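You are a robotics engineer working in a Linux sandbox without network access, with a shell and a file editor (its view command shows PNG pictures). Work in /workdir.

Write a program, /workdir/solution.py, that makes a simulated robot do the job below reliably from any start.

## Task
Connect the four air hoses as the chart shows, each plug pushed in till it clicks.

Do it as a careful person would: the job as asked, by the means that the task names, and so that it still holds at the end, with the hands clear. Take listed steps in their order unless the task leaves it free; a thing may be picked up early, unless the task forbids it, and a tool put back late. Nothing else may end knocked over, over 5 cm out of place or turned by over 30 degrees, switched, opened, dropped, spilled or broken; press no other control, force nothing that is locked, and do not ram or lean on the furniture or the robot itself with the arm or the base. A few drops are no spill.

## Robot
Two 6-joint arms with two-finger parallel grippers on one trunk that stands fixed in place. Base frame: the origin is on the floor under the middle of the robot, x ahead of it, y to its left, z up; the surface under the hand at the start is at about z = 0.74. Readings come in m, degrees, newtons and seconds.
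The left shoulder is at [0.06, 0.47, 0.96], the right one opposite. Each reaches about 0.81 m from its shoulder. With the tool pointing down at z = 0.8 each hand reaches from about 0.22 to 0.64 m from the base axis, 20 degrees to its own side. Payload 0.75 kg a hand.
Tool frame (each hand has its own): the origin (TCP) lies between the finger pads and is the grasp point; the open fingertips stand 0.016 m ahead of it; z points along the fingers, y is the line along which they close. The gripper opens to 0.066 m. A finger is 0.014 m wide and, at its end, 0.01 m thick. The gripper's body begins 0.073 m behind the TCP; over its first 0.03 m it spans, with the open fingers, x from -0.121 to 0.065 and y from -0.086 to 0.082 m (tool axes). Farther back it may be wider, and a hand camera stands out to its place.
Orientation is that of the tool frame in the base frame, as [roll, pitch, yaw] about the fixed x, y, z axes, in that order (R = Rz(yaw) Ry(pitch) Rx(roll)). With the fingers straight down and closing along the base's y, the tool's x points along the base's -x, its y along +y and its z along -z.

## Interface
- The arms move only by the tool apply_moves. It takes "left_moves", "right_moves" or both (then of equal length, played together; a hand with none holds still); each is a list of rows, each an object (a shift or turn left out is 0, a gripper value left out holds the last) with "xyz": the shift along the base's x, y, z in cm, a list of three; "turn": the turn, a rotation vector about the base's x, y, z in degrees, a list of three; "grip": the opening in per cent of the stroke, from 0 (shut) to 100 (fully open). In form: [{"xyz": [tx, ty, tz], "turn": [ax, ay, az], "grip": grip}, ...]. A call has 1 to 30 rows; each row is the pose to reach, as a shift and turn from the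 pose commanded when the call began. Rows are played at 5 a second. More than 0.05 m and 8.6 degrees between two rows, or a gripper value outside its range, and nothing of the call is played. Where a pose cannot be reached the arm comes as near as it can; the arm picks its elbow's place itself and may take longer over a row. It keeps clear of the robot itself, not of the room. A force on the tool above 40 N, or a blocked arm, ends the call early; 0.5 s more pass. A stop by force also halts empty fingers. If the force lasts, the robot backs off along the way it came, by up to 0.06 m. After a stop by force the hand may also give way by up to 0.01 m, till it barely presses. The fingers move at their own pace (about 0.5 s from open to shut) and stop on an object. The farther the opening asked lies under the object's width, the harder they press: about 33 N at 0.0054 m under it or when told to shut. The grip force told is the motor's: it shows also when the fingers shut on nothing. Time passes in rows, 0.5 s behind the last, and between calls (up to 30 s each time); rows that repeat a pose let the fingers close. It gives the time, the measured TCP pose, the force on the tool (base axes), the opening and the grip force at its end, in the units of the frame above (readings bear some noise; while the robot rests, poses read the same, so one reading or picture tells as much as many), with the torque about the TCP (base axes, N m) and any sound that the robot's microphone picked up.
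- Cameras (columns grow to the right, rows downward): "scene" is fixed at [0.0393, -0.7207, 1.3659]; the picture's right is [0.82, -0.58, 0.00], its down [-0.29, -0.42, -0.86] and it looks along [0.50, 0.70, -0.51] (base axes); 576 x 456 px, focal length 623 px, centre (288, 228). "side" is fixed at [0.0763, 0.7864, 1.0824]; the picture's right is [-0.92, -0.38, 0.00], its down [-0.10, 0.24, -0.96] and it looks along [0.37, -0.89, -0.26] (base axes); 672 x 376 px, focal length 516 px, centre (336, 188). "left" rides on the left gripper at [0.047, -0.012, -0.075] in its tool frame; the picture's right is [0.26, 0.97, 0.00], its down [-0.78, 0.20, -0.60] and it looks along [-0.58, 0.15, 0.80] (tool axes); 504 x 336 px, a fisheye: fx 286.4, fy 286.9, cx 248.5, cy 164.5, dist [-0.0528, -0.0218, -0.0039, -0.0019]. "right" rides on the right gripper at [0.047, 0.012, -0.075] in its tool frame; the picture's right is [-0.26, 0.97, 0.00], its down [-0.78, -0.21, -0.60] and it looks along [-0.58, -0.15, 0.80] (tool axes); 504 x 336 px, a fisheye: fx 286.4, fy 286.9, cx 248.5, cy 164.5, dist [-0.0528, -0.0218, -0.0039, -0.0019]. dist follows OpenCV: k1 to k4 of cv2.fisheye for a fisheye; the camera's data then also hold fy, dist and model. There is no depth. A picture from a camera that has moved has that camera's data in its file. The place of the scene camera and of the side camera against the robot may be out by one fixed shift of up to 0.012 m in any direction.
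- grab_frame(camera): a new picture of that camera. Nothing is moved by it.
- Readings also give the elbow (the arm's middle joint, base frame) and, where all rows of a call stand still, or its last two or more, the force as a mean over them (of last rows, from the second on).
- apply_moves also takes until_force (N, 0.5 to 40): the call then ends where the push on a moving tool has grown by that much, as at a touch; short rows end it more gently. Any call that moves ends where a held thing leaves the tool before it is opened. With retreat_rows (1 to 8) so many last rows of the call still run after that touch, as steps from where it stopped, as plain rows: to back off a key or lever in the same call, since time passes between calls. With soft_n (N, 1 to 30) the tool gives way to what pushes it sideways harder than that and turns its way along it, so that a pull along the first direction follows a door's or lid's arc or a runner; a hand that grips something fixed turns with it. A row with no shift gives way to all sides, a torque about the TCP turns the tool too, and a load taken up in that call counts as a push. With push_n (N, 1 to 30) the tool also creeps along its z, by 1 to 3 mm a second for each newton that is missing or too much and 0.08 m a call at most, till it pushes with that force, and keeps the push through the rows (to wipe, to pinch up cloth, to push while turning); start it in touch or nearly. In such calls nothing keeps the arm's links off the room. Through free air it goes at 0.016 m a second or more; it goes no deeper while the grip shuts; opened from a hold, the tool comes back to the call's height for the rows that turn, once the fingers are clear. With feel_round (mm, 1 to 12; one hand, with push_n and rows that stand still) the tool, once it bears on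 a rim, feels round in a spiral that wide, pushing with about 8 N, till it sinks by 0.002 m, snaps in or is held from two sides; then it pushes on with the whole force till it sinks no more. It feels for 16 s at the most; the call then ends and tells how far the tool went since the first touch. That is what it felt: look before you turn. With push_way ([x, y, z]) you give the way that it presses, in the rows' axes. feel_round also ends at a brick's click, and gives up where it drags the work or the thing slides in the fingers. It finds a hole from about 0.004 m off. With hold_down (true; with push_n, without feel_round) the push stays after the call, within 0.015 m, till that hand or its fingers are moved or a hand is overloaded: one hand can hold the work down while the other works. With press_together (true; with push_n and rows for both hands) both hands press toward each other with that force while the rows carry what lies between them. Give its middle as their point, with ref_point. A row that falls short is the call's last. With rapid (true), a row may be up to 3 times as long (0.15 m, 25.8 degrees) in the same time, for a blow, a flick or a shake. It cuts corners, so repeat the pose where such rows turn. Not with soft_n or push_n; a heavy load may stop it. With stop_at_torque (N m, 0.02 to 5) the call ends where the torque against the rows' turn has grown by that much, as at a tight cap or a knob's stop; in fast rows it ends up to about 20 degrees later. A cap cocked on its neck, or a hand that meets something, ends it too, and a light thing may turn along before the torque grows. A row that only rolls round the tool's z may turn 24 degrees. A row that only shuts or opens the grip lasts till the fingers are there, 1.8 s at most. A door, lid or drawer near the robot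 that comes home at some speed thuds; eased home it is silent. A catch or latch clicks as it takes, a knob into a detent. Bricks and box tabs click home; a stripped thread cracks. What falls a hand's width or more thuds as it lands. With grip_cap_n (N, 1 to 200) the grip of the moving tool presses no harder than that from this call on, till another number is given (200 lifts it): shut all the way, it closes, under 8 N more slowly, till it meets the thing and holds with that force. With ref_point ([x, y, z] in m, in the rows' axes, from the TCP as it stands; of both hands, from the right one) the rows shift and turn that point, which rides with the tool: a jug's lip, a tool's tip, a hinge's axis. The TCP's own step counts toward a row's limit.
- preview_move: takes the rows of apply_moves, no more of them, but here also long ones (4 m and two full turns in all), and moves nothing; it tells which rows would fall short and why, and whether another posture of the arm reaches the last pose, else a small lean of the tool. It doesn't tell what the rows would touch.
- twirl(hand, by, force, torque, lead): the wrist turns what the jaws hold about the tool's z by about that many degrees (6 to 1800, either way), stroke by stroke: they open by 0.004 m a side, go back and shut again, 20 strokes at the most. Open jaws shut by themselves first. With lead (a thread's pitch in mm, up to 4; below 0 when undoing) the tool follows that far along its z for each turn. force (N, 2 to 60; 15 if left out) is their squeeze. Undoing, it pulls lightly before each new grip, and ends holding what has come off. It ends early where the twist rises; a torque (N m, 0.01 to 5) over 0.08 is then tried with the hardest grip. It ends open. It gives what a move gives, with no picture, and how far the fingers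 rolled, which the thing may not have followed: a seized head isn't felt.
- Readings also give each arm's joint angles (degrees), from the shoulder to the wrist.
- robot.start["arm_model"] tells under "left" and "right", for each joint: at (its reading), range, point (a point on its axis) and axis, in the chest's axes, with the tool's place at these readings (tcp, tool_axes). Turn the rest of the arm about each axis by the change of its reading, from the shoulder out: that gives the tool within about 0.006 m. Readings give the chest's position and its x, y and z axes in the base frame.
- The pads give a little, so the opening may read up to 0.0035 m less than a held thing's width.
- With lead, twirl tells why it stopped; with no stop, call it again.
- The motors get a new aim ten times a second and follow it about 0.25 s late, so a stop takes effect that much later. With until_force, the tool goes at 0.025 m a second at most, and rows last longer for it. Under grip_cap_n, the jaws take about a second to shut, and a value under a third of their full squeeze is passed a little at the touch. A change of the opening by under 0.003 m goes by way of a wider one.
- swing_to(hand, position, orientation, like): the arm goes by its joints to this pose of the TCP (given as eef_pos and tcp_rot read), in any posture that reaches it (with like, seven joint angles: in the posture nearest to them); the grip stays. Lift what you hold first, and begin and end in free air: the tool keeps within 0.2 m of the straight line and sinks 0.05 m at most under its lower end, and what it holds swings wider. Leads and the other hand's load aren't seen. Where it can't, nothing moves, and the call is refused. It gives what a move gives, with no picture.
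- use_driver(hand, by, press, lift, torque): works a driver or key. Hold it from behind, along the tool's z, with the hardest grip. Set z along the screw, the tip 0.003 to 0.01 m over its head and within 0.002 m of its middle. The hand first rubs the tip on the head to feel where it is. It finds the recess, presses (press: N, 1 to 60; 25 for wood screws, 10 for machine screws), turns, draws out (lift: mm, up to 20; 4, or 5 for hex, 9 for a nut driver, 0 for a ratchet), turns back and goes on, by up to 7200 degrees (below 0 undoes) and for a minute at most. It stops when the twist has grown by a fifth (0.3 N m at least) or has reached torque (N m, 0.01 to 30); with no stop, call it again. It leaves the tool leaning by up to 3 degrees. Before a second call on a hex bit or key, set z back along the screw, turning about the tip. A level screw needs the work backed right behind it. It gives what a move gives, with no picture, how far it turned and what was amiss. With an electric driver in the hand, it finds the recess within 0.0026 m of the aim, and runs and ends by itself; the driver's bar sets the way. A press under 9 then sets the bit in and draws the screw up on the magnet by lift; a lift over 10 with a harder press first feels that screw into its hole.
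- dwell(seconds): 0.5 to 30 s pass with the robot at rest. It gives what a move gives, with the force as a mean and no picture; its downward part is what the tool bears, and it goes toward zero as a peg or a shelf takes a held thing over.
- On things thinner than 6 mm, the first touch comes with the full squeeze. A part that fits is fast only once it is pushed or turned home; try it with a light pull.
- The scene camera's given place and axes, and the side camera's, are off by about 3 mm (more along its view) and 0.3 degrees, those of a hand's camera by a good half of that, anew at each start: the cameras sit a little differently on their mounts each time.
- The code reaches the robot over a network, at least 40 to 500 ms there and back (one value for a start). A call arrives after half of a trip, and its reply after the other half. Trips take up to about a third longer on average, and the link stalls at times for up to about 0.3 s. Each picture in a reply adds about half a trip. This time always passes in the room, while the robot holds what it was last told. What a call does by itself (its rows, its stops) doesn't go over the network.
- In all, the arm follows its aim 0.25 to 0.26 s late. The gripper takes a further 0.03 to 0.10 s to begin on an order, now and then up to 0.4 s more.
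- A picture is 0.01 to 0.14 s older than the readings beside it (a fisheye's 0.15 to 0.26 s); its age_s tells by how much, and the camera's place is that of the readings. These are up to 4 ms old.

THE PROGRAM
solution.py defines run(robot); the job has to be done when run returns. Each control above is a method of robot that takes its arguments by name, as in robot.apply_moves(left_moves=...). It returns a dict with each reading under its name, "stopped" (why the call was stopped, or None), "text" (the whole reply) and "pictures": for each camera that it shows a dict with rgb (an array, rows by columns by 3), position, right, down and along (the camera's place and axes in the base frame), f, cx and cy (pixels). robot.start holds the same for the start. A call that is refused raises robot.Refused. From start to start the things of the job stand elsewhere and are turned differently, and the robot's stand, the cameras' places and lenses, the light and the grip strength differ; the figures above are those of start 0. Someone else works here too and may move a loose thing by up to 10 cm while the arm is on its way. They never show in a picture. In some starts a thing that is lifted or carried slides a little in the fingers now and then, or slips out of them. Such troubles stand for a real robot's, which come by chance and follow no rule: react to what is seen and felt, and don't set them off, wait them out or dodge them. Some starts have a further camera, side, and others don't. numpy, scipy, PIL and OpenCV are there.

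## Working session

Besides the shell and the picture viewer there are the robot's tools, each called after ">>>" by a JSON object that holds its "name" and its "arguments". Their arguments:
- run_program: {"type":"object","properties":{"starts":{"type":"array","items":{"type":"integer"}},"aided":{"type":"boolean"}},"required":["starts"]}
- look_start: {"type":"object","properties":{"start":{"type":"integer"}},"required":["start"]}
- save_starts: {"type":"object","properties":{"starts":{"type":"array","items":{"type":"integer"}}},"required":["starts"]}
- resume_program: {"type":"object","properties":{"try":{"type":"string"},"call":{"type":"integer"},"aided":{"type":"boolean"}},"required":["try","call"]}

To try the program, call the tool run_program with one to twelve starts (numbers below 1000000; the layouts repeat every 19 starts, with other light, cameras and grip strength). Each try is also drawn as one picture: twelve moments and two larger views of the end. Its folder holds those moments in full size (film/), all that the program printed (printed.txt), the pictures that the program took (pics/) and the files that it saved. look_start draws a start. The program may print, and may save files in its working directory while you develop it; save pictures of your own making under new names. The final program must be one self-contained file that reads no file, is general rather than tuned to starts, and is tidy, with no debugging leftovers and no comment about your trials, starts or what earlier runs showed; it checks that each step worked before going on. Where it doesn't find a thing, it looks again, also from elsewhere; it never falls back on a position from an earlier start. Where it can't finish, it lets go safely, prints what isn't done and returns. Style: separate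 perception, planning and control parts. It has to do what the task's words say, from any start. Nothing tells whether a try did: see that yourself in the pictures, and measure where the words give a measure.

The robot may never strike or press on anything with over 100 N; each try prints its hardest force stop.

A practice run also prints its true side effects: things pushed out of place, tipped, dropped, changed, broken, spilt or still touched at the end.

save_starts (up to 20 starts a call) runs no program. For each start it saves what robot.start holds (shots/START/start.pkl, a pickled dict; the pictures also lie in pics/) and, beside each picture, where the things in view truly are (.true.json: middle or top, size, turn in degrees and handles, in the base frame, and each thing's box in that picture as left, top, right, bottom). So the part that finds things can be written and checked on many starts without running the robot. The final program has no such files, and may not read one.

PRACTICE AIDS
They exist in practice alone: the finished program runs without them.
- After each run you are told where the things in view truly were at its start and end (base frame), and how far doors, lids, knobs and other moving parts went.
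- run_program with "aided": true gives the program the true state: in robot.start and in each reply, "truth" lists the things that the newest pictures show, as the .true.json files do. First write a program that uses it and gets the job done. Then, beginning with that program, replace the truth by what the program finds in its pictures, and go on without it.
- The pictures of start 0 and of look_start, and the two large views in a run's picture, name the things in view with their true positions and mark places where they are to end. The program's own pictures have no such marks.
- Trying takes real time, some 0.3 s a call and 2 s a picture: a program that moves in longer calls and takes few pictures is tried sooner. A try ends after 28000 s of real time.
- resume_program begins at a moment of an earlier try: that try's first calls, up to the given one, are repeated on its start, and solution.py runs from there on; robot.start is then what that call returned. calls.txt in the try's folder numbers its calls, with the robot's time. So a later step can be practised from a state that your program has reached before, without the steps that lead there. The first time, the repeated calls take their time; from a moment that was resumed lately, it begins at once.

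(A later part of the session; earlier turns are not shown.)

View /workdir/v/a.png

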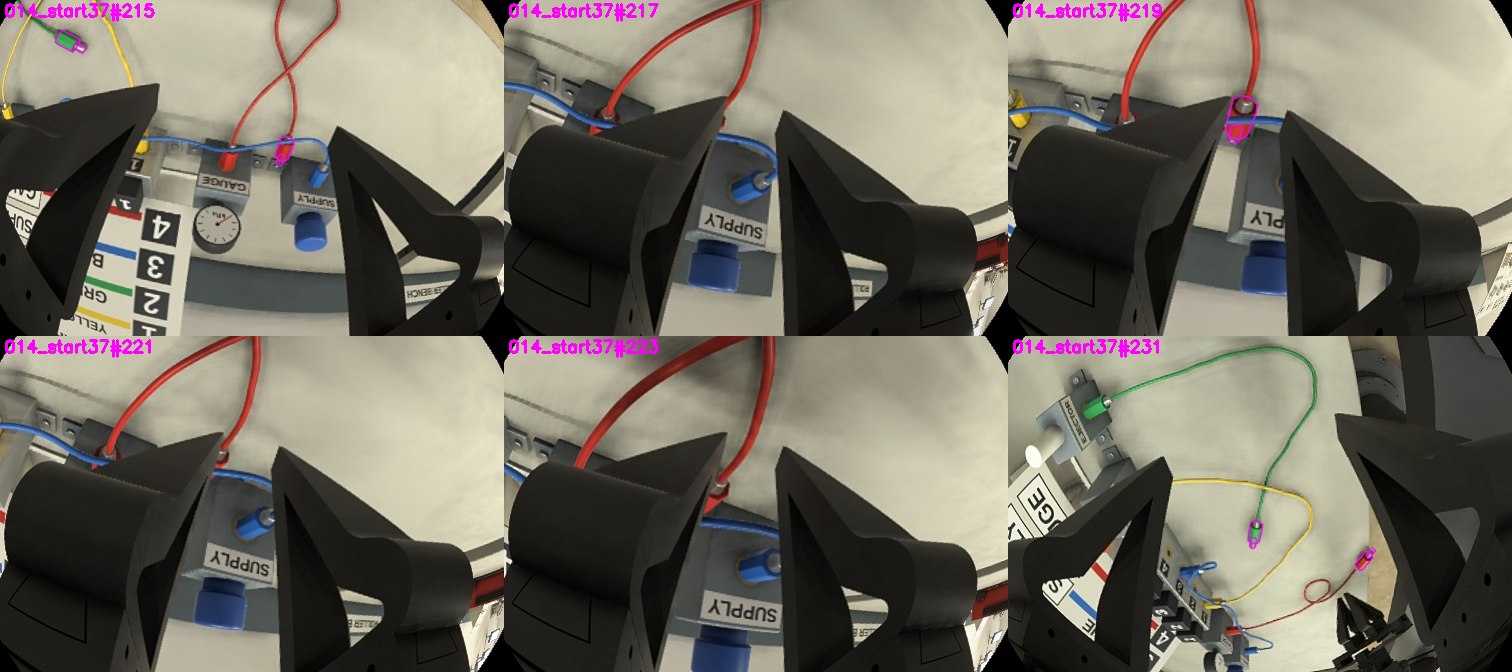

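```bash
cd /workdir && wc -l src/*.py && cat src/p4_planning.py
```

```text
    76 src/dev.py
   246 src/p0_geometry.py
   367 src/p1_perception.py
   345 src/p2_plugs.py
   185 src/p3_chart.py
   477 src/p4_planning.py
   481 src/p5_control.py
   219 src/p6_job.py
  2396 total
# ======================================================================================
# Planning
# ======================================================================================

STAND_OFF = 0.018
CARRY_Z = TABLE_Z + 0.08
HOVER = 0.065
PLATFORM = np.array([[(-0.5, -0.7, 0.0), (0.185, 0.7, 0.845)]])
CHART_ZONE = np.array([[(0.085, -0.6, -0.04), (0.4, 0.6, 0.3)]])


def box_edges(low, high, spacing=0.009):
    """Points along the twelve edges of a box."""
    axes = [np.linspace(a, b, int((b - a) / spacing) + 2) for a, b in zip(low, high)]
    points = np.array(list(itertools.product(*axes)))
    return points[((points == low) | (points == high)).sum(axis=1) >= 2]


HAND_POINTS = np.vstack([box_edges(low, high) for low, high in HAND_BOXES])


@functools.lru_cache(maxsize=32)
def finger_points(opening):
    sections = [finger_sections(opening, side) for side in (-1, 1)]
    return np.vstack([np.linspace(a, b, 5).reshape(-1, 3) for finger in sections
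                      for a, b in zip(finger, finger[1:])])


def gap_to_boxes(points, boxes):
    """The least distance between the points and the boxes; below zero if a point is inside."""
    outside = np.maximum(boxes[:, 0] - points[:, None], points[:, None] - boxes[:, 1])
    return np.sqrt((np.maximum(outside, 0) ** 2).sum(axis=2).min()) or outside.max(axis=2).min()


def backed(tool, length):
    """The tool drawn back along its fingers."""
    return moved(tool, -length * tool[:3, 2])


def patch(x_range, y_range):
    """Points that cover a rectangle in a plug's level plane."""
    xs, ys = np.meshgrid(np.arange(*x_range, 0.002), np.arange(*y_range, 0.002))
    return np.c_[xs.ravel(), ys.ravel(), np.zeros(xs.size)]


SPOT_CORE = patch((-0.024, 0.026), (-0.022, 0.023))
SPOT_SURROUND = patch((-0.06, 0.036), (-0.034, 0.035))[::3]


@dataclass(frozen=True)
class Part:
    """What the fingers close on: how far ahead of the TCP its middle comes to lie, between which
    widths the opening then reads, and the rolls and skews (degrees) that the hand may have."""
    name: str
    depth: float
    widths: tuple
    slants: tuple


SIDES = Part("barrel", 0.009, (0.0135, 0.018),
             (*itertools.product((0, 7, -7, 14, -14), (0, 15, -15, 180, 165, -165)), (21, 0), (-21, 0)))
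ENDS = Part("barrel's ends", 0.0195, (0.025, 0.031),
            (*itertools.product((0,), (90, 78, 102, -90, -78, -102)),))
HOSE = Part("hose", 0.009, (0.001, 0.006),
            (*itertools.product((0, 7, -7), (0, 20, -20, 180, 160, -160)),))


@dataclass
class Grip:
    """A part that lies on the table, the opening with which the fingers come down round it, and
    how high their tips stay above the table."""
    part: Part
    pose: np.ndarray
    opening: float
    rise: float = 0.001
    cost: float = 0.0

    def tool(self, lean, roll=0, skew=0):
        axes = tool_axes(heading(self.pose) + np.radians(skew), *np.radians([lean, roll]))
        tool = frame(axes, self.pose[:3, 3] - self.part.depth * axes[:, 2])
        lowest = carry(tool, finger_points(0))[:, 2].min()
        return backed(tool, max(0, TABLE_Z + self.rise - lowest) / -axes[2, 2])

    def finger_room(self, side):
        """Points on the table where the finger on this side comes down and closes."""
        room = patch((-0.013, 0.012), (self.part.widths[1] / 2 + 0.0015, self.opening / 2 + 0.005))
        return carry(self.pose, room * (1, side, 1))


def barrel_grip(pose, opening=0.031, **options):
    return Grip(SIDES, ahead_of(pose, -0.002), opening, **options)


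@functools.lru_cache
def usual_hold(lean=28):
    """A plug's pose in the tool's frame after a square grasp."""
    pose = lying_pose(0, 0, 0)
    return squared(inverse(barrel_grip(pose).tool(lean)) @ pose)


@dataclass
class Grasp:
    """A grip with the hand's lean, roll and skew; direct if the hand can go on to the plug's port."""
    hand: str
    grip: Grip
    angles: tuple
    direct: bool
    cost: float = 0.0

    def tool(self):
        return self.grip.tool(*self.angles)

    def hold(self, plug):
        return Hold(self.hand, self.tool, self.grip.part, plug)

    def likeness(self, other):
        """From 0 to 1: how much two grasps have in common."""
        if self.grip.part is not other.grip.part:
            return 0
        alike = (self.grip.opening == other.grip.opening, self.angles == other.angles)
        return 0.4 + (self.hand == other.hand) * np.dot((0.2, 0.4), alike)


@dataclass
class Step:
    plug: Plug
    grasp: Grasp


class Hold:
    """A plug in the hand, taken with the tool at the pose tool. Its poses in the tool's frame are
    resting, as it lay, and pose, as last seen. It is firm if it can be pushed into a port, and
    doubtful if it may be caught on something."""

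    def __init__(self, hand, tool, part, plug):
        self.hand, self.tool, self.part, self.plug = hand, tool, part, plug
        self.resting = self.pose = (squared if part is SIDES else np.copy)(inverse(tool) @ plug.pose)
        self.firm = self.doubtful = False


@dataclass
class Approach:
    """A held plug's way into a port, with the hand rolled about the port's axis."""
    fixture: np.ndarray
    port: int
    held: np.ndarray
    roll: float

    def tool(self, depth, aside=(0, 0)):
        plug = port_pose(self.fixture, self.port, depth, self.roll)
        return moved(plug, self.fixture[:3, 1:3] @ aside) @ inverse(self.held)

    def tip(self, tool):
        """Where the plug's tip is, from the middle of the port's mouth."""
        return carry(inverse(self.fixture) @ tool @ self.held, PLUG_TIP * X) - PORT_Y[self.port] * Y

    def entered(self, tool):
        return self.tip(tool)[0] > 0.0045


class Planner:
    LEANS = (28, 35, 22, 16, 8, 0)
    HAND_OVER_COST = 4
    # How far a way rises over its ends, and how far it draws back from the fixture meanwhile.
    DETOURS = ((0, 0), (0.03, 0), (0, 0.04), (0.03, 0.04), (0.06, 0), (0.06, 0.05), (0.1, 0), (0.15, 0),
               (0.15, 0.06))

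    def __init__(self, calibration, bench):
        self.calibration, self.bench = calibration, bench
        self.failures, self.laid_down, self.handed_over = [], [], None
        self.first_headings = {}

    def note(self, step, failed, laid_down):
        """Remember how a step went."""
        self.failures += [step] * failed
        self.laid_down += [step.plug.port] * laid_down
        self.handed_over = step.plug.port if laid_down and not failed else None

    # --- reach and clearance ---

    def reaches(self, hand, tool, tight=False):
        """Whether the arm has this pose inside its range, neither stretched nor at a straight wrist."""
        joints = self.calibration.joints(hand, tool)
        limits = self.calibration.chains[hand].limits + np.radians([2.5, -2.5])
        _, _, elbow, forearm, bend, _ = np.degrees(joints)
        return (np.all((joints > limits[:, 0]) & (joints < limits[:, 1])) and abs(forearm) < 125
                and elbow > (28 if tight else 36) and bend > (10 if tight else 14))

    def clearance(self, tool, opening, ignored=None):
        """How far the hand stays from the fixture, the chart, the robot's platform and the plugs."""
        fingers, body = carry(tool, finger_points(opening)), carry(tool, HAND_POINTS)
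        points = np.vstack([fingers, body])
        local = carry(inverse(self.calibration.fixture), points)
        boxes = [FIXTURE_BOXES, CHART_ZONE] + [
            [[(-0.04, PORT_Y[port] - 0.008, -0.008), (0, PORT_Y[port] + 0.008, 0.008)]]
            for port in self.bench.home]
        gaps = [gap_to_boxes(local, np.vstack(boxes)), gap_to_boxes(points, PLATFORM),
                body[:, 2].min() - TABLE_Z - 0.018]
        for plug in self.bench.loose:
            if plug is not ignored and distance(plug.pose, tool) < 0.09:
                gaps.append(0.002 + gap_to_boxes(carry(inverse(plug.pose), fingers), np.array(
                    [[(PLUG_TAIL, -0.008, -0.008), (PLUG_TIP - 0.004, 0.008, 0.008)]])))
        return min(gaps)

    def highest(self, hand, tool, most):
        """The pose raised as far as the hand reaches, up to this much."""
        poses = [moved(tool, rise * Z) for rise in np.linspace(most, 0, 6)]
        return next((pose for pose in poses if self.reaches(hand, pose, tight=True)), tool)

    def keeps_hose_free(self, hold, goal):
        """Whether the wrist gets to the goal the way round that doesn't wind the hose about the fingers."""
        slack = turn(Z, self.first_headings.get(hold.plug.colour, 0) / 3) @ X

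        def winding(tool):
            joints = self.calibration.joints(hold.hand, tool)
            axes = self.calibration.chains[hold.hand].posture(joints)[1]
            return axes[:, 2] @ joints - angle_about(Z, slack, (tool @ hold.resting)[:3, 0])

        return abs(winding(goal) - winding(hold.tool)) < np.pi

    def route(self, hand, start, goal, opening, load=None, height=0.0):
        """Joint readings to pass between two tool poses, at this height or as low as is clear.

        Near its ends a way may be as narrow as they are. None if no way is clear.
        """
        def room(tool):
            return min(self.clearance(tool, opening), self._load_clearance(tool, load) + 0.008)

        def is_clear(tool):
            needed = min(0.012, *(gap - 0.002 + 0.05 * distance(tool, end) for end, gap in ends))
            return tool[2, 3] > floor and room(tool) > needed

        ends = [(start, room(start)), (goal, room(goal))]
        floor = min(start[2, 3], goal[2, 3], TABLE_Z + 0.08) - 0.012
        for rise, back in self.DETOURS if ends[1][1] > 0 else ():
            level = max(start[2, 3], goal[2, 3], height) + rise if rise or back else height
            over = [moved(end, (-back, 0, max(0, level - end[2, 3]))) for end, _ in ends] * bool(level)
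            path = [self.calibration.joints(hand, pose) for pose in (start, *over, goal)]
            if all(is_clear(self.calibration.tool(hand, joints)) for first, second in zip(path, path[1:])
                   for joints in np.linspace(first, second, 12)):
                return path[1:]
        return None

    def _load_clearance(self, tool, load):
        if load is None:
            return np.inf
        points = carry(inverse(self.calibration.fixture) @ tool @ load, PLUG_POINTS)
        return gap_to_boxes(points, FIXTURE_BOXES)

    # --- insertions ---

    def approach(self, hand, port, held, tight=False, first_roll=0.0):
        """The least rolled way in which this hand can put the held plug into the port, or None."""
        for roll in [first_roll, *np.radians([0, 8, -8, 16, -16, 24, -24] + [30, -30] * tight)]:
            approach = Approach(self.calibration.fixture, port, held, roll)
            home, outside = approach.tool(NIPPLE_LENGTH), approach.tool(-STAND_OFF)
            poses = (approach.tool(NIPPLE_LENGTH + 0.004), outside, moved(outside, 0.04 * Z))
            if (all(self.reaches(hand, pose, tight) for pose in poses)
                    and min(self.clearance(backed(home, back), 0.026) for back in (0, 0.02))
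                    > (0.001 if tight else 0.003)):
                return approach
        return None

    def approach_with(self, hold, tight=False):
        """The way into its port for a plug as it is held, or None."""
        approach = self.approach(hold.hand, hold.plug.port, hold.pose, tight)
        return approach if approach and self.keeps_hose_free(hold, approach.tool(0)) else None

    def strongest_approach(self, port):
        """The hand that reaches a seated plug with its elbow bent the most, and its approach."""
        def elbow(choice):
            hand, approach = choice
            return self.calibration.joints(hand, approach.tool(0))[2] if approach else -np.inf

        return max(((hand, self.approach(hand, port, usual_hold(), True)) for hand in HANDS), key=elbow)

    # --- grasps ---

    def _grips(self, plug):
        """A plug can be taken across its barrel or, where there is no room, along it or by its hose."""
        grips, pieces = [], self.bench.hose_behind(plug)
        if plug in self.bench.loose:
            grips = [barrel_grip(plug.pose), barrel_grip(plug.pose, 0.024, cost=0.6),
                     barrel_grip(plug.pose, 0.028, rise=0.0045, cost=1.2),
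                     Grip(ENDS, plug.pose, 0.037, cost=2)]
            pieces += [flattened(ahead_of(plug.pose, -0.045), HOSE_RADIUS)] * bool(plug.lead > 0.5)
        grips += [Grip(HOSE, piece, 0.02, -0.001, 3 + 20 * distance(piece, plug.pose)) for piece in pieces]
        for grip in grips:
            grip.cost += self._crowding(grip)
        return grips

    def _crowding(self, grip):
        """A cost for hoses that lie where the fingers go; the highest for one that runs across."""
        sides = [self.bench.clutter(grip.finger_room(side)) for side in (-1, 1)]
        if grip.part is ENDS:
            return 0.5 * self._crowding(barrel_grip(grip.pose)) * (min(sides) > 0.05)
        return min(8, 30 * sum(sides)) * (1 if grip.rise < 0.004 else 0.5) + 6 * (min(sides) > 0.05)

    def _grasps(self, hand, plug):
        """All grasps of a plug with their costs, whether there is room for them or not."""
        failures = [step.grasp for step in self.failures if step.plug.port == plug.port]
        hand_over = self.HAND_OVER_COST + 2 * self.laid_down.count(plug.port)
        grips = self._grips(plug)
        for lean in self.LEANS:
            approach = self.approach(hand, plug.port, usual_hold(lean))
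            for grip in grips:
                for roll, skew in grip.part.slants:
                    direct = bool(approach) and grip.part is SIDES and skew == 0 and abs(roll) < 15
                    askew = abs((skew + 45) % 90 - 45)
                    cost = (grip.cost + abs(lean - 28) / 20 + (abs(roll) / 9) ** 1.5 + askew / 7
                            + 3 * (abs(skew) > 135) + (3 * abs(approach.roll) if direct else hand_over))
                    grasp = Grasp(hand, grip, (lean, roll, skew), direct, cost)
                    grasp.cost += 2.7 * sum(map(grasp.likeness, failures))
                    yield grasp

    def best_grasp(self, hand, plug, like=None):
        """The easiest grasp or None; one like an earlier one is kept unless another is clearly better."""
        def kept(grasp):
            return (like is not None and grasp.likeness(like) > 0.7
                    and distance(grasp.grip.pose, like.grip.pose) < 0.02)

        for grasp in sorted(self._grasps(hand, plug), key=lambda grasp: grasp.cost - 1.5 * kept(grasp)):
            poses = [backed(grasp.tool, back) for back in (0, HOVER, 0.03)]
            if (all(self.reaches(hand, pose, kept(grasp)) for pose in poses[:2])
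                    and all(self.clearance(pose, grasp.grip.opening, plug) > 0.0035 - 0.002 * kept(grasp)
                            for pose in poses)
                    and (not grasp.direct or self.approach_with(grasp.hold(plug), tight=True))):
                return grasp
        return None

    # --- handing over by way of the table ---

    def best_spot(self, hold, shunned=()):
        """Where to lay the held plug down, for a hand to take it squarely and put it into its port."""
        best, best_cost = None, np.inf
        for cost, *place in self._spots(hold.plug, hold.firm):
            if cost >= best_cost:
                break
            spot = lying_pose(*place)
            tool = spot @ inverse(hold.resting)
            if (all(distance(spot, other) > 0.045 for other in shunned)
                    and self.reaches(hold.hand, tool) and self.reaches(hold.hand, moved(tool, 0.07 * Z))
                    and self.clearance(tool, hold.part.widths[1] + 0.012, hold.plug) > 0.012
                    and self.keeps_hose_free(hold, tool)):
                cost += self._cost_to_go_on(spot, hold.plug)
                if cost < best_cost:
                    best, best_cost = spot, cost
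        return best

    def _cost_to_go_on(self, spot, plug):
        """Nothing if a hand can take the plug from this spot to its port, more if it only can take it."""
        able = [hand for hand in HANDS if spot is not None and self._takes_easily(hand, spot, plug)]
        if any(self.approach_with(Hold(hand, spot @ inverse(usual_hold()), SIDES, replace(plug, pose=spot)))
               for hand in able):
            return 0
        return self.HAND_OVER_COST * (1 if able else 3)

    def _spots(self, plug, firm):
        """Free places with their costs, the cheapest first. A loose hold makes a long way costly."""
        others = [other for other in self.bench.loose if other is not plug]
        colours = [colour for colour in COLOURS if colour != plug.colour]
        target = port_pose(self.calibration.fixture, plug.port)
        spots = []
        nearest = self._edge() + (0.08 if plug in self.bench.loose else 0.16)
        for x, y in itertools.product(np.arange(nearest, target[0, 3] - 0.015, 0.015),
                                      np.arange(-0.36, 0.37, 0.015)):
            yaw, strain = self._at_rest(plug, lying_pose(x, y, 0)[:3, 3])
            spot = lying_pose(x, y, yaw)
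            if strain > 10 or any(self._in_the_way(other, plug, spot) for other in others):
                continue
            hose = carry(spot, np.outer(np.linspace(-0.14, 0, 12), X))
            cost = ((6 if firm else 16) * distance(spot, plug.pose) + 5 * distance(spot, target) + strain
                    + 0.2 * sum(self._overhang(other.port, spot) for other in others)
                    + 80 * self.bench.clutter(carry(spot, SPOT_CORE), colours)
                    + 20 * self.bench.clutter(carry(spot, SPOT_SURROUND), colours)
                    + sum(1.5 for other in others if other.colour != plug.colour
                          and np.linalg.norm(hose - other.pose[:3, 3], axis=1).min() < 0.035))
            spots.append((cost, x, y, yaw))
        return sorted(spots)

    def _edge(self):
        return self.calibration.fixture[0, 3] - TABLE_DEPTH

    def _at_rest(self, plug, place):
        """The heading that its hose gives a plug laid down here, and a cost for bending or stretching it."""
        fixture = self.calibration.fixture
        for port, colour in self.bench.home.items():
            if colour == plug.colour:
                chord = place - carry(port_pose(fixture, port), (-0.035, 0, 0))
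                length, way = np.linalg.norm(chord[:2]), np.sign(PORT_Y[plug.port] - PORT_Y[port])
                bend = np.radians(np.interp(length, (0.14, 0.22), (90, 60)))
                strain = 60 * max(0, 0.19 - length, length - (HOSE_LENGTH - 0.12))
                return (np.arctan2(chord[1], chord[0]) - way * bend,
                        strain if way * chord[1] > 0 else np.inf)
        ahead, aside, _ = carry(inverse(plug.pose), place)
        return heading(plug.pose) + np.arctan2(aside, 0.2 + ahead), 15 * max(0, -ahead)

    @staticmethod
    def _in_the_way(other, plug, spot):
        """Whether another plug lies by the spot or, on the same hose, may be dragged there."""
        ahead, aside, _ = carry(inverse(other.pose), spot[:3, 3])
        dragged = other.pose[:3, 0] @ (spot - plug.pose)[:3, 3] * (other.colour == plug.colour)
        nearest = np.clip(ahead, min(0, dragged), max(0, dragged))
        return np.hypot(ahead, aside) < 0.05 or np.hypot(ahead - nearest, aside) < 0.035

    def _takes_easily(self, hand, spot, plug):
        """Whether the usual grasp is open to this hand even if the plug comes to lie a little off."""
        offsets = ((0.012, 0, 0), (0, -0.012 * SIDE[hand], 0), (0, 0, 0.25), (0, 0, -0.25))
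        tools = [lying_pose(*(np.r_[spot[:2, 3], heading(spot)] + offset)) @ inverse(usual_hold())
                 for offset in offsets]
        return all(self.reaches(hand, tool) and self.reaches(hand, backed(tool, HOVER))
                   and self.clearance(tool, 0.031, plug) > 0.005 for tool in tools)

    # --- the order of work ---

    def assign_ports(self, wiring):
        """Give each loose plug a port; the two ends of a hose keep their sides, so that it doesn't curl."""
        for colour, ports in wiring.items():
            plugs = [plug for plug in self.bench.loose if plug.colour == colour]
            free = sorted(set(ports) - set(self.bench.home) - {plug.port for plug in plugs})
            plugs = [plug for plug in plugs if plug.port is None]
            ahead = sum(plug.pose[:3, 0] for plug in plugs) + 0.01 * X
            for plug, port in zip(sorted(plugs, key=lambda plug: plug.pose[:3, 3] @ np.cross(ahead, Z)), free):
                plug.port = port
                self.first_headings.setdefault(colour, angle_about(Z, X, ahead))

    def next_step(self, wiring):
        """The plug to take next with its grasp, or None."""
        def least_rank(plug):
            return self._patience(plug) - 10 * (plug.port == self.handed_over)

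        self.assign_ports(wiring)
        best, best_rank = None, np.inf
        for plug in sorted(self.bench.loose, key=least_rank):
            if least_rank(plug) >= best_rank:
                break
            for grasp in filter(None, (self.best_grasp(hand, plug) for hand in HANDS)):
                rank = 0.05 * grasp.cost + (least_rank(plug) if grasp.direct else self._patience(plug))
                if rank < best_rank and not grasp.direct:
                    rank += 1.5 * self._cost_to_go_on(self.best_spot(grasp.hold(plug)), plug)
                if rank < best_rank:
                    best, best_rank = Step(plug, grasp), rank
        return best

    def tug(self, colour, port):
        """For a plug that is out of sight or reach: a step that draws the far end of its hose
        toward the middle of the table, or None."""
        fixture = self.calibration.fixture
        root = next((port_pose(fixture, home) for home in self.bench.home if self.bench.home[home] == colour),
                    moved(fixture, -0.12 * X))
        for piece in sorted(self.bench.hose_pieces(colour), key=lambda piece: -distance(piece, root))[:10]:
            piece = piece if piece[:3, 0] @ (piece - root)[:3, 3] > 0 else reversed_pose(piece)
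            plug = Plug(colour, flattened(ahead_of(piece, 0.07)), 0.0, np.inf, port)
            for grasp in filter(None, (self.best_grasp(hand, plug) for hand in HANDS)):
                if self.best_spot(grasp.hold(plug)) is not None:
                    return Step(plug, grasp)
        return None

    def _patience(self, plug):
        """How well a plug can wait. Near the fixture a hose will soon cover it, and near the table's
        edge one may push it off. It should wait for a hose on it to go, and for plugs before its port."""
        others = [other for other in self.bench.loose if other.colour != plug.colour]
        room = np.vstack([barrel_grip(plug.pose, 0.028).finger_room(side) for side in (-1, 1)])
        covered = self.bench.clutter(room, {other.colour for other in others})
        tries = [step.plug.port for step in self.failures] + self.laid_down
        at_risk = self.bench.wanted(plug.colour) == 1 and plug.pose[0, 3] < self._edge() + 0.085
        return (25 * (self.calibration.fixture[0, 3] - plug.pose[0, 3]) + 4 * (plug.port in VALVE_PORTS)
                + min(4, 30 * covered) + sum(self._overhang(plug.port, other.pose) for other in others)
                + 1.5 * tries.count(plug.port) - 6 * at_risk)

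    def _overhang(self, port, pose):
        """From 0 to 10: how much a plug in this port, and its hose, hang over a plug that lies here."""
        gap = np.linalg.norm((port_pose(self.calibration.fixture, port) - pose)[:2, 3])
        return np.interp(gap, (0.07, 0.105), (10, 0))
```

```bash
cd /workdir && cat src/p5_control.py
```

```text
# ======================================================================================
# Control
# ======================================================================================

class Setback(Exception):
    """A step that didn't work and may be tried again."""


def attempt(step):
    """Do a step; returns whether it worked, and tells why if it didn't."""
    try:
        step()
    except Setback as setback:
        print(f"Setback: {setback}.")
        return False
    return True


class Link:
    """The robot, its latest readings and the number of clicks that it has heard."""

    def __init__(self, robot):
        self.robot, self.readings, self.clicks = robot, robot.start, 0

    def _listen(self, reply):
        self.clicks += any(line.startswith("heard") and ("snap" in line or "click" in line)
                           for line in reply["text"].splitlines())
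        return reply

    def move(self, hand, rows):
        """Play rows; returns why they were stopped, or None."""
        try:
            self.readings = self._listen(self.robot.apply_moves(**{hand + "_moves": rows}))
        except self.robot.Refused as refusal:
            return f"refused: {refusal}"
        return self.readings["stopped"]

    def stay(self, hand):
        """Make the pose that is read the commanded one; returns whether the robot did so."""
        try:
            self.readings = self._listen(self.robot.swing_to(
                hand=hand, position=self.readings[hand + "_eef_pos"],
                orientation=self.readings[hand + "_tcp_rot"], like=self.readings[hand + "_joint angles"]))
        except self.robot.Refused:
            return False
        return not self.readings["stopped"]

    def read_pose(self, hand):
        rotation = Rotation.from_euler("xyz", self.readings[hand + "_tcp_rot"], degrees=True)
        return frame(rotation.as_matrix(), self.readings[hand + "_eef_pos"])


class Arm:
    """Moves one arm to true poses. Its joints sag under load and stop short by their friction,
    so the aim leads the goal by both, and by what the last free move still lacked."""

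    SAG = np.radians([0, 0.141, 0.131, 0, 0.5, 0])
    FRICTION = np.radians([0.115, 0.12, 0.4, 0.2, 0.16, 0.2])
    FRICTION_BY_LOAD = np.radians([0, 0.087, 0, 0, 0, 0])
    STIFFNESS = np.array([110, 400, 340, 80, 100, 40])
    STILL = np.radians([0.06, 0.06, 0.08, 0.12, 0.1, 0.15])
    MOST_BIAS = (0.004, np.radians(1.6))  # At the tool, and in a joint.

    def __init__(self, hand, link, calibration):
        self.hand, self.link, self.calibration = hand, link, calibration
        self.chain = calibration.chains[hand]
        self.aim, self.aim_known = self.joints, False
        self.ways, self.bias, self.bias_at = np.zeros(6), np.zeros(6), self.joints
        self.hold = None

    @property
    def joints(self):
        return self.chain.solve(self.link.read_pose(self.hand))

    @property
    def tool(self):
        return self.calibration.tool(self.hand, self.joints)

    @property
    def opening(self):
        return self.link.readings[self.hand + "_width"]

    @property
    def squeezes(self):
        return self.link.readings[self.hand + "_grasp_force"] > 3

    @property
    def holds(self):
        return self.hold is not None and self.opening > 0.85 * self.hold.part.widths[0]

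    @property
    def force(self):
        return np.array(self.link.readings[self.hand + "_wrist_force"])

    def _lead(self, joints):
        load = self.chain.holding_torques(joints)
        return self.SAG * load + self.ways * (self.FRICTION + self.FRICTION_BY_LOAD * np.abs(load))

    def _bias(self, joints):
        return self.bias * np.exp(-(np.abs(joints - self.bias_at)[:3].max() / np.radians(15)) ** 2)

    def _find_aim(self):
        """At the start and after a stop the robot's aim isn't known; set it anew."""
        if not self.aim_known:
            joints = self.joints
            self.aim_known = self.link.stay(self.hand)
            if self.aim_known:
                self.aim = joints

    def follow(self, path, pace=0.03, opening=None, touching=False):
        """Go through these joint readings in rows of about the length pace."""
        self._find_aim()
        aims, joints, driven = [], self.joints, np.zeros(6, bool)
        for goal in path:
            moving = np.abs(goal - joints) > self.STILL
            self.ways = np.where(moving, np.sign(goal - joints), self.ways)
            joints, driven = np.where(moving, goal, joints), driven | moving
            aims.append(goal + self._lead(goal) + self._bias(goal))
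        self._play(aims, pace, opening)
        joints = self.joints
        miss = twist_between(self.chain.forward(joints), self.chain.forward(path[-1]))
        if np.linalg.norm(miss[:3]) > 0.014 or np.linalg.norm(miss[3:]) > np.radians(5):
            self.aim_known = False
            raise Setback(f"the {self.hand} arm didn't get where it should")
        if not touching:
            self._learn(joints, driven)

    def _learn(self, joints, driven):
        lacking, known = self.aim - joints - self._lead(joints), self._bias(joints)
        size = (distance(self.chain.forward(joints), self.chain.forward(joints + lacking)), np.abs(lacking).max())
        lacking /= max(1, *np.divide(size, self.MOST_BIAS))
        self.bias, self.bias_at = known + 0.7 * driven * (lacking - known), joints

    def line(self, *goals, pace=0.015, **options):
        """Go straight from one true pose to the next."""
        poses = [self.tool]
        for goal in goals:
            start, twist = poses[-1], twist_between(poses[-1], goal)
            count = int(max(np.linalg.norm(twist[:3]) / pace, np.linalg.norm(twist[3:]) / 0.08)) + 1
            poses += [twisted(start, share * twist) for share in np.linspace(0, 1, count + 1)[1:]]
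        self.follow([self.calibration.joints(self.hand, pose) for pose in poses[1:]], **options)

    def press(self, *stages):
        """For each pose and force: aim at the pose, and as far beyond as the joints give under the force."""
        self._find_aim()
        aims = []
        for goal, force in stages:
            joints = self.calibration.joints(self.hand, goal)
            give = self.chain.torques(joints, force) / self.STIFFNESS
            aims.append(joints + self._lead(joints) + self._bias(joints) + give)
        self._play(aims, 0.008, None)

    def relax(self, goal):
        self.ways = np.zeros(6)
        self.press((goal, np.zeros(3)))

    def grip(self, opening):
        if self.link.move(self.hand, [{"grip": 100 * opening / FULL_OPENING}] * 2):
            self.aim_known = False

    def _play(self, aims, pace, opening):
        steps = [step for first, second in zip([self.aim] + aims, aims)
                 for step in self._steps(first, second, pace)]
        for first in range(0, len(steps), 28):
            batch = steps[first:first + 28]
            origin, rows = self.chain.forward(self.aim), []
            for joints in batch + batch[-1:]:
                twist = twist_between(origin, self.chain.forward(joints))
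                shift, rotation = twist.reshape(2, 3) @ origin[:3, :3].T
                rows.append({"xyz": (100 * shift).tolist(), "turn": np.degrees(rotation).tolist()})
            if opening is not None:
                rows[0]["grip"] = 100 * opening / FULL_OPENING
            stopped = self.link.move(self.hand, rows)
            if stopped:
                self.aim, self.aim_known = self.joints, False
                raise Setback(f"the {self.hand} arm: {stopped}")
            self.aim = batch[-1]

    def _steps(self, first, second, pace):
        """The aims after first, up to second, close enough together to be rows."""
        poses = [self.chain.forward(joints) for joints in np.linspace(first, second, 9)]
        twists = np.array([twist_between(a, b) for a, b in zip(poses, poses[1:])]).reshape(-1, 2, 3)
        shift, angle = 8 * np.linalg.norm(twists, axis=2).max(axis=0)
        count = max(shift / pace, angle / np.radians(7.5), np.abs(second - first).max() / np.radians(12))
        return np.linspace(first, second, int(count) + 2)[1:]


class Eyes:
    """Takes pictures with the hand cameras and keeps calibration, chart and bench up to date."""

    MOST_VIEWS = 24

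    def __init__(self, link, calibration, chart, bench):
        self.link, self.calibration, self.chart, self.bench = link, calibration, chart, bench
        self.blanks = {hand: Picture(link.robot.start["pictures"][hand], calibration.mount(hand),
                                     np.eye(4), FULL_OPENING) for hand in HANDS}

    def picture(self, arm):
        data = self.link.robot.grab_frame(camera=arm.hand)["pictures"][arm.hand]
        return Picture(data, arm.tool @ self.calibration.mount(arm.hand), arm.tool, arm.opening)

    def imagine(self, hand, tool):
        """A picture that tells what would be in view from this pose, past the open fingers."""
        self.blanks[hand].camera = tool @ self.calibration.mount(hand)
        return self.blanks[hand]

    def locate(self, arm, picture, taken=()):
        """The fixture's pose as the picture shows it, or None; an empty hand calibrates on it."""
        fixture, spread = self.calibration.fixture, self.calibration.spread(arm.hand, arm.joints)
        doubt, start = np.sqrt(np.diag(spread)[:3].max()), None
        if doubt > 0.003 and not self.bench.home:
            start = match_rings(picture, fixture, spread, 5 if doubt > 0.012 else 2)
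            if start is None:
                return None
        fit = fit_face(picture, fixture, 4 * spread, [*self.bench.home, *taken], start)
        if fit is None or fit.edges < 25 or fit.support < 0.6:
            return None
        seen = inverse(picture.camera) @ fit.pose
        if not arm.hold and self.calibration.count(arm.hand) < self.MOST_VIEWS:
            self.calibration.add_view(arm.hand, arm.joints, seen, fit.information)
            picture.tool, picture.camera = arm.tool, arm.tool @ self.calibration.mount(arm.hand)
        return picture.camera @ seen

    def look(self, arm, plates=False, rows=False):
        """Look at the table, and read the plates or the chart's rows if told; returns the plugs seen."""
        picture = self.picture(arm)
        seen = self.locate(arm, picture)
        if plates and seen is not None:
            self.chart.read_plates(picture, seen)
        if rows and self.calibration.count(arm.hand):
            self.chart.read_rows(picture, self.calibration.fixture)
        if self.calibration.count(arm.hand) < 2:
            return []
        return self.bench.update(picture, self.calibration.fixture)

    def look_at_held(self, arm):
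        """Measure the arm's hold anew; returns the fixture's pose as seen past the plug, or None."""
        hold, colour = arm.hold, arm.hold.plug.colour
        if not arm.holds:
            raise Setback(f"the {colour} plug slipped out of the fingers")
        if hold.part is not SIDES:
            return None
        picture = self.picture(arm)
        found = find_held_plug(picture, colour, squared(hold.pose), arm.opening)
        hold.pose, hold.firm = found or (hold.pose, False)
        hold.doubtful |= found is None
        for corners in (BARREL, NIPPLE):
            picture.hidden |= grown(picture.silhouette(carry(picture.tool @ hold.pose, corners)), 3)
        return self.locate(arm, picture)

    def look_at_ports(self, arm, colours):
        """For those of the ports that are well in view: how deep a plug of its colour is in, or None."""
        picture = self.picture(arm)
        seen = self.locate(arm, picture, colours)
        fixture = self.calibration.fixture if seen is None else seen
        return {port: find_seated_plug(picture, colour, fixture, port)
                for port, colour in colours.items() if shows_port(picture, fixture, port)}


class Hands:
    """The arms' skills: going places, picking, laying down and inserting."""

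    PARKED = (0.34, 0.36, 0.96, -90, 0)
    NUDGES = 0.001 * np.array([(0, 0.5), (0, 1.2), (0, 0), (0, -0.9), (1.3, 0.4), (-1.3, 0.4)])
    # Depths of the tip and forces along the port. A light push from the first touch on lets the
    # tip slide into the bore; a bare feed would let the soft waist carry it off sideways.
    FEEDS = ((-0.002, 1.5), (-0.0015, 3), (-0.0005, 4), (0.0005, 4), (0.0015, 4.5), (0.003, 5),
             (0.005, 5), (0.007, 5))
    PUSHES = ((0.011, 9), (0.014, 14), (0.014, 19), (0.014, 24))

    def __init__(self, link, calibration, planner, eyes):
        self.link, self.planner, self.eyes = link, planner, eyes
        self.arms = {hand: Arm(hand, link, calibration) for hand in HANDS}
        self.clicked = set()

    # --- going places ---

    def go(self, arm, goal, opening=None, height=0.0):
        widest = round(max(arm.opening, opening or 0), 3)
        path = self.planner.route(arm.hand, arm.tool, goal, widest, arm.hold and arm.hold.pose, height)
        if path is None:
            raise Setback(f"there is no clear way for the {arm.hand} hand")
        arm.follow(path, pace=0.02 if arm.hold else 0.04, opening=opening)

    def park(self, hand):
        arm, pose = self.arms[hand], look_out(hand, *self.PARKED)
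        if distance(arm.tool, pose) > 0.03:
            self.go(arm, pose, FULL_OPENING)

    def take_turn(self, hand):
        """This hand's arm, with the other one out of its way."""
        self.park(other_hand(hand))
        return self.arms[hand]

    def _carry(self, arm, goal, height):
        """Lift the plug to this height, take it across and lower it to the goal."""
        try:
            self.go(arm, goal, height=height + goal[2, 3] - (goal @ arm.hold.pose)[2, 3])
        except Setback:
            arm.hold.doubtful = True
            raise

    # --- picking and laying down ---

    def pick(self, step):
        """Take the step's plug off the table."""
        arm = self.take_turn(step.grasp.hand)
        self.go(arm, backed(step.grasp.tool, HOVER), step.grasp.grip.opening)
        self._regard(arm, step, HOVER)
        arm.line(backed(step.grasp.tool, 0.02), opening=step.grasp.grip.opening)
        self._regard(arm, step, 0.02)
        arm.line(backed(step.grasp.tool, 0.012), step.grasp.tool, pace=0.006,
                 opening=step.grasp.grip.opening, touching=True)
        self._close_on(arm, step.grasp.grip.part, step.plug)
        arm.line(moved(arm.tool, 0.025 * Z), pace=0.008)
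        self.eyes.look_at_held(arm)

    def _regard(self, arm, step, back):
        """Look at the plug from just behind its grasp, and follow it if it lies elsewhere."""
        plug = step.plug
        for _ in range(3):
            if plug not in self.eyes.look(arm) and step.grasp.grip.part is not HOSE:
                raise Setback(f"the {plug.colour} plug isn't where it was")
            grasp = self.planner.best_grasp(arm.hand, plug, like=step.grasp)
            if grasp is None:
                raise Setback(f"the {plug.colour} plug can't be grasped as it lies")
            step.grasp, goal = grasp, backed(grasp.tool, back)
            twist = twist_between(arm.tool, goal)
            if np.linalg.norm(twist[:2]) < 0.15 * back + 0.002 and np.linalg.norm(twist[3:]) < 0.15:
                return
            if back < HOVER:
                arm.line(backed(arm.tool, 0.025))
                self.go(arm, backed(goal, 0.025), grasp.grip.opening)
                arm.line(goal)
            else:
                self.go(arm, goal, grasp.grip.opening)
        raise Setback(f"the {plug.colour} plug doesn't stay where it is seen")

    @staticmethod
    def _close_on(arm, part, plug):
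        hold = Hold(arm.hand, arm.tool, part, plug)
        arm.grip(0)
        if not part.widths[0] < arm.opening < part.widths[1]:
            raise Setback(f"the fingers closed to {1000 * arm.opening:.1f} mm, "
                          f"not on the {plug.colour} {part.name} alone")
        arm.hold = hold

    def set_aside(self, arm):
        """Lay a held plug down where it can be grasped well or, if it may be caught, where it lay.
        Returns whether one was laid down. One that sticks in a port is left there."""
        shunned = []
        while arm.holds and len(shunned) < 3 and self._tip(arm)[0] < 0.003:
            spot = None if arm.hold.doubtful else self.planner.best_spot(arm.hold, shunned)
            shunned.append(flattened(arm.hold.plug.pose) if spot is None else spot)
            if attempt(lambda: self._lay_down(arm, shunned[-1])):
                return True
        return False

    def _tip(self, arm):
        """Where the held plug's tip is in the fixture's frame; far off unless it is level with the ports."""
        tip = carry(inverse(self.planner.calibration.fixture) @ arm.tool @ arm.hold.pose, PLUG_TIP * X)
        return tip if abs(tip[2]) < 0.012 and arm.hold.part is SIDES else -X

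    def _lay_down(self, arm, spot):
        hold = arm.hold

        def laying_pose():
            tool = spot @ inverse(hold.resting)
            lowest = min(carry(tool, finger_points(hold.part.widths[1]))[:, 2].min() - 0.001,
                         carry(tool @ hold.pose, PLUG_POINTS)[:, 2].min() + 0.002)
            return moved(tool, max(0, TABLE_Z - lowest) * Z)

        if self._tip(arm)[0] > -0.008:
            arm.line(moved(arm.tool, -STAND_OFF * X), pace=0.006)
        height = min(CARRY_Z, TABLE_Z + 0.03 + 0.3 * distance(arm.tool, laying_pose()))
        self._carry(arm, moved(laying_pose(), 0.022 * Z), height)
        self.eyes.look_at_held(arm)
        arm.line(laying_pose(), pace=0.006, touching=True)
        if arm.tool[2, 3] > laying_pose()[2, 3] + 0.008 and not hold.doubtful:
            arm.line(moved(arm.tool, 0.015 * Z))
            raise Setback(f"something lies under the {hold.plug.colour} plug")
        hold.plug.pose = spot
        self.let_go(arm)

    @staticmethod
    def let_go(arm):
        arm.hold = None
        if arm.squeezes:
            arm.grip(arm.opening + 0.011)
        if arm.tool[2, 3] < TABLE_Z + 0.06:
            arm.line(backed(arm.tool, 0.045))

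    # --- inserting ---

    def insert(self, arm, planned):
        """Bring the held plug to its port and push it home; returns whether it stays in the port."""
        approach = arm.hold.firm and self.planner.approach_with(arm.hold, tight=planned)
        for nudge in self.NUDGES:
            if approach:
                self._come_before_port(arm, approach)
                approach = self._sight(arm, approach)
            if approach:
                arm.line(approach.tool(-0.007, nudge), pace=0.008)
                approach = self._sight(arm, approach)
            if not approach:
                return False
            self._enter(arm, approach, nudge)
            if approach.entered(arm.tool) and self._latch(arm, approach):
                return True
            arm.line(approach.tool(-STAND_OFF), pace=0.008)
        return False

    def _come_before_port(self, arm, approach):
        """Come from above, so that the hoses that are connected stay under the plug, not ahead of it."""
        before = approach.tool(-STAND_OFF)
        rise = 0.1 if approach.port in VALVE_PORTS else 0.04
        self._carry(arm, self.planner.highest(arm.hand, before, rise), CARRY_Z)
        arm.line(before)

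    def _sight(self, arm, earlier):
        """The approach anew, by plug and port as one picture shows them."""
        seen = self.eyes.look_at_held(arm)
        approach = arm.hold.firm and self.planner.approach(arm.hand, earlier.port, arm.hold.pose,
                                                           True, earlier.roll)
        if approach:
            mouths = [carry(fixture, PORT_Y[approach.port] * Y)
                      for fixture in (approach.fixture, earlier.fixture if seen is None else seen)]
            approach.fixture = moved(approach.fixture, mouths[1] - mouths[0])
        return approach

    def _enter(self, arm, approach, nudge):
        """Feed the tip into the bore."""
        arm.line(approach.tool(-0.0028, nudge), pace=0.0025, touching=True)
        arm.press(*[(approach.tool(depth, nudge), force * approach.fixture[:3, 0])
                    for depth, force in self.FEEDS])

    def _latch(self, arm, approach):
        """Push harder by steps until the plug clicks; returns whether it did or else sticks."""
        clicks = self.link.clicks
        for depth, force in self.PUSHES:
            pressed = attempt(lambda: arm.press((approach.tool(depth), force * approach.fixture[:3, 0])))
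            if not pressed or self.link.clicks > clicks or np.linalg.norm(arm.force) > 35:
                break
        attempt(lambda: arm.relax(approach.tool(min(approach.tip(arm.tool)[0], NIPPLE_LENGTH))))
        if self.link.clicks > clicks:
            self.clicked.add(approach.port)
        return self.link.clicks > clicks or self._sticks(arm, approach)

    @staticmethod
    def _sticks(arm, approach):
        """Whether the plug withstands a light pull."""
        depth = approach.tip(arm.tool)[0]
        arm.line(approach.tool(depth - 0.009), pace=0.003, touching=True)
        sticks = approach.tip(arm.tool)[0] > depth - 0.0035
        if sticks:
            arm.relax(approach.tool(depth))
        return sticks

    def press_seated(self, plug):
        """Take hold of a plug that sits in its port and push it on. One that neither clicks nor
        sticks is drawn out and put in again."""
        hand, approach = self.planner.strongest_approach(plug.port)
        if approach is None:
            raise Setback(f"the seated {plug.colour} plug is out of reach")
        arm, tool = self.take_turn(hand), approach.tool(approach.tip(plug.pose @ inverse(approach.held))[0])
        self.go(arm, backed(tool, HOVER), 0.03)
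        arm.line(backed(tool, 0.02))
        arm.line(tool, pace=0.006)
        self._close_on(arm, SIDES, plug)
        if not self._latch(arm, approach):
            self.clicked.discard(plug.port)
            arm.line(approach.tool(-STAND_OFF), pace=0.008)
            self.eyes.look_at_held(arm)
            self.insert(arm, True)


def look_out(hand, x, y, z, yaw, lean):
    """A pose to look from, given for the left hand and mirrored for the right one."""
    return frame(tool_axes(*np.radians([SIDE[hand] * yaw, lean])), (x, SIDE[hand] * y, z))
```

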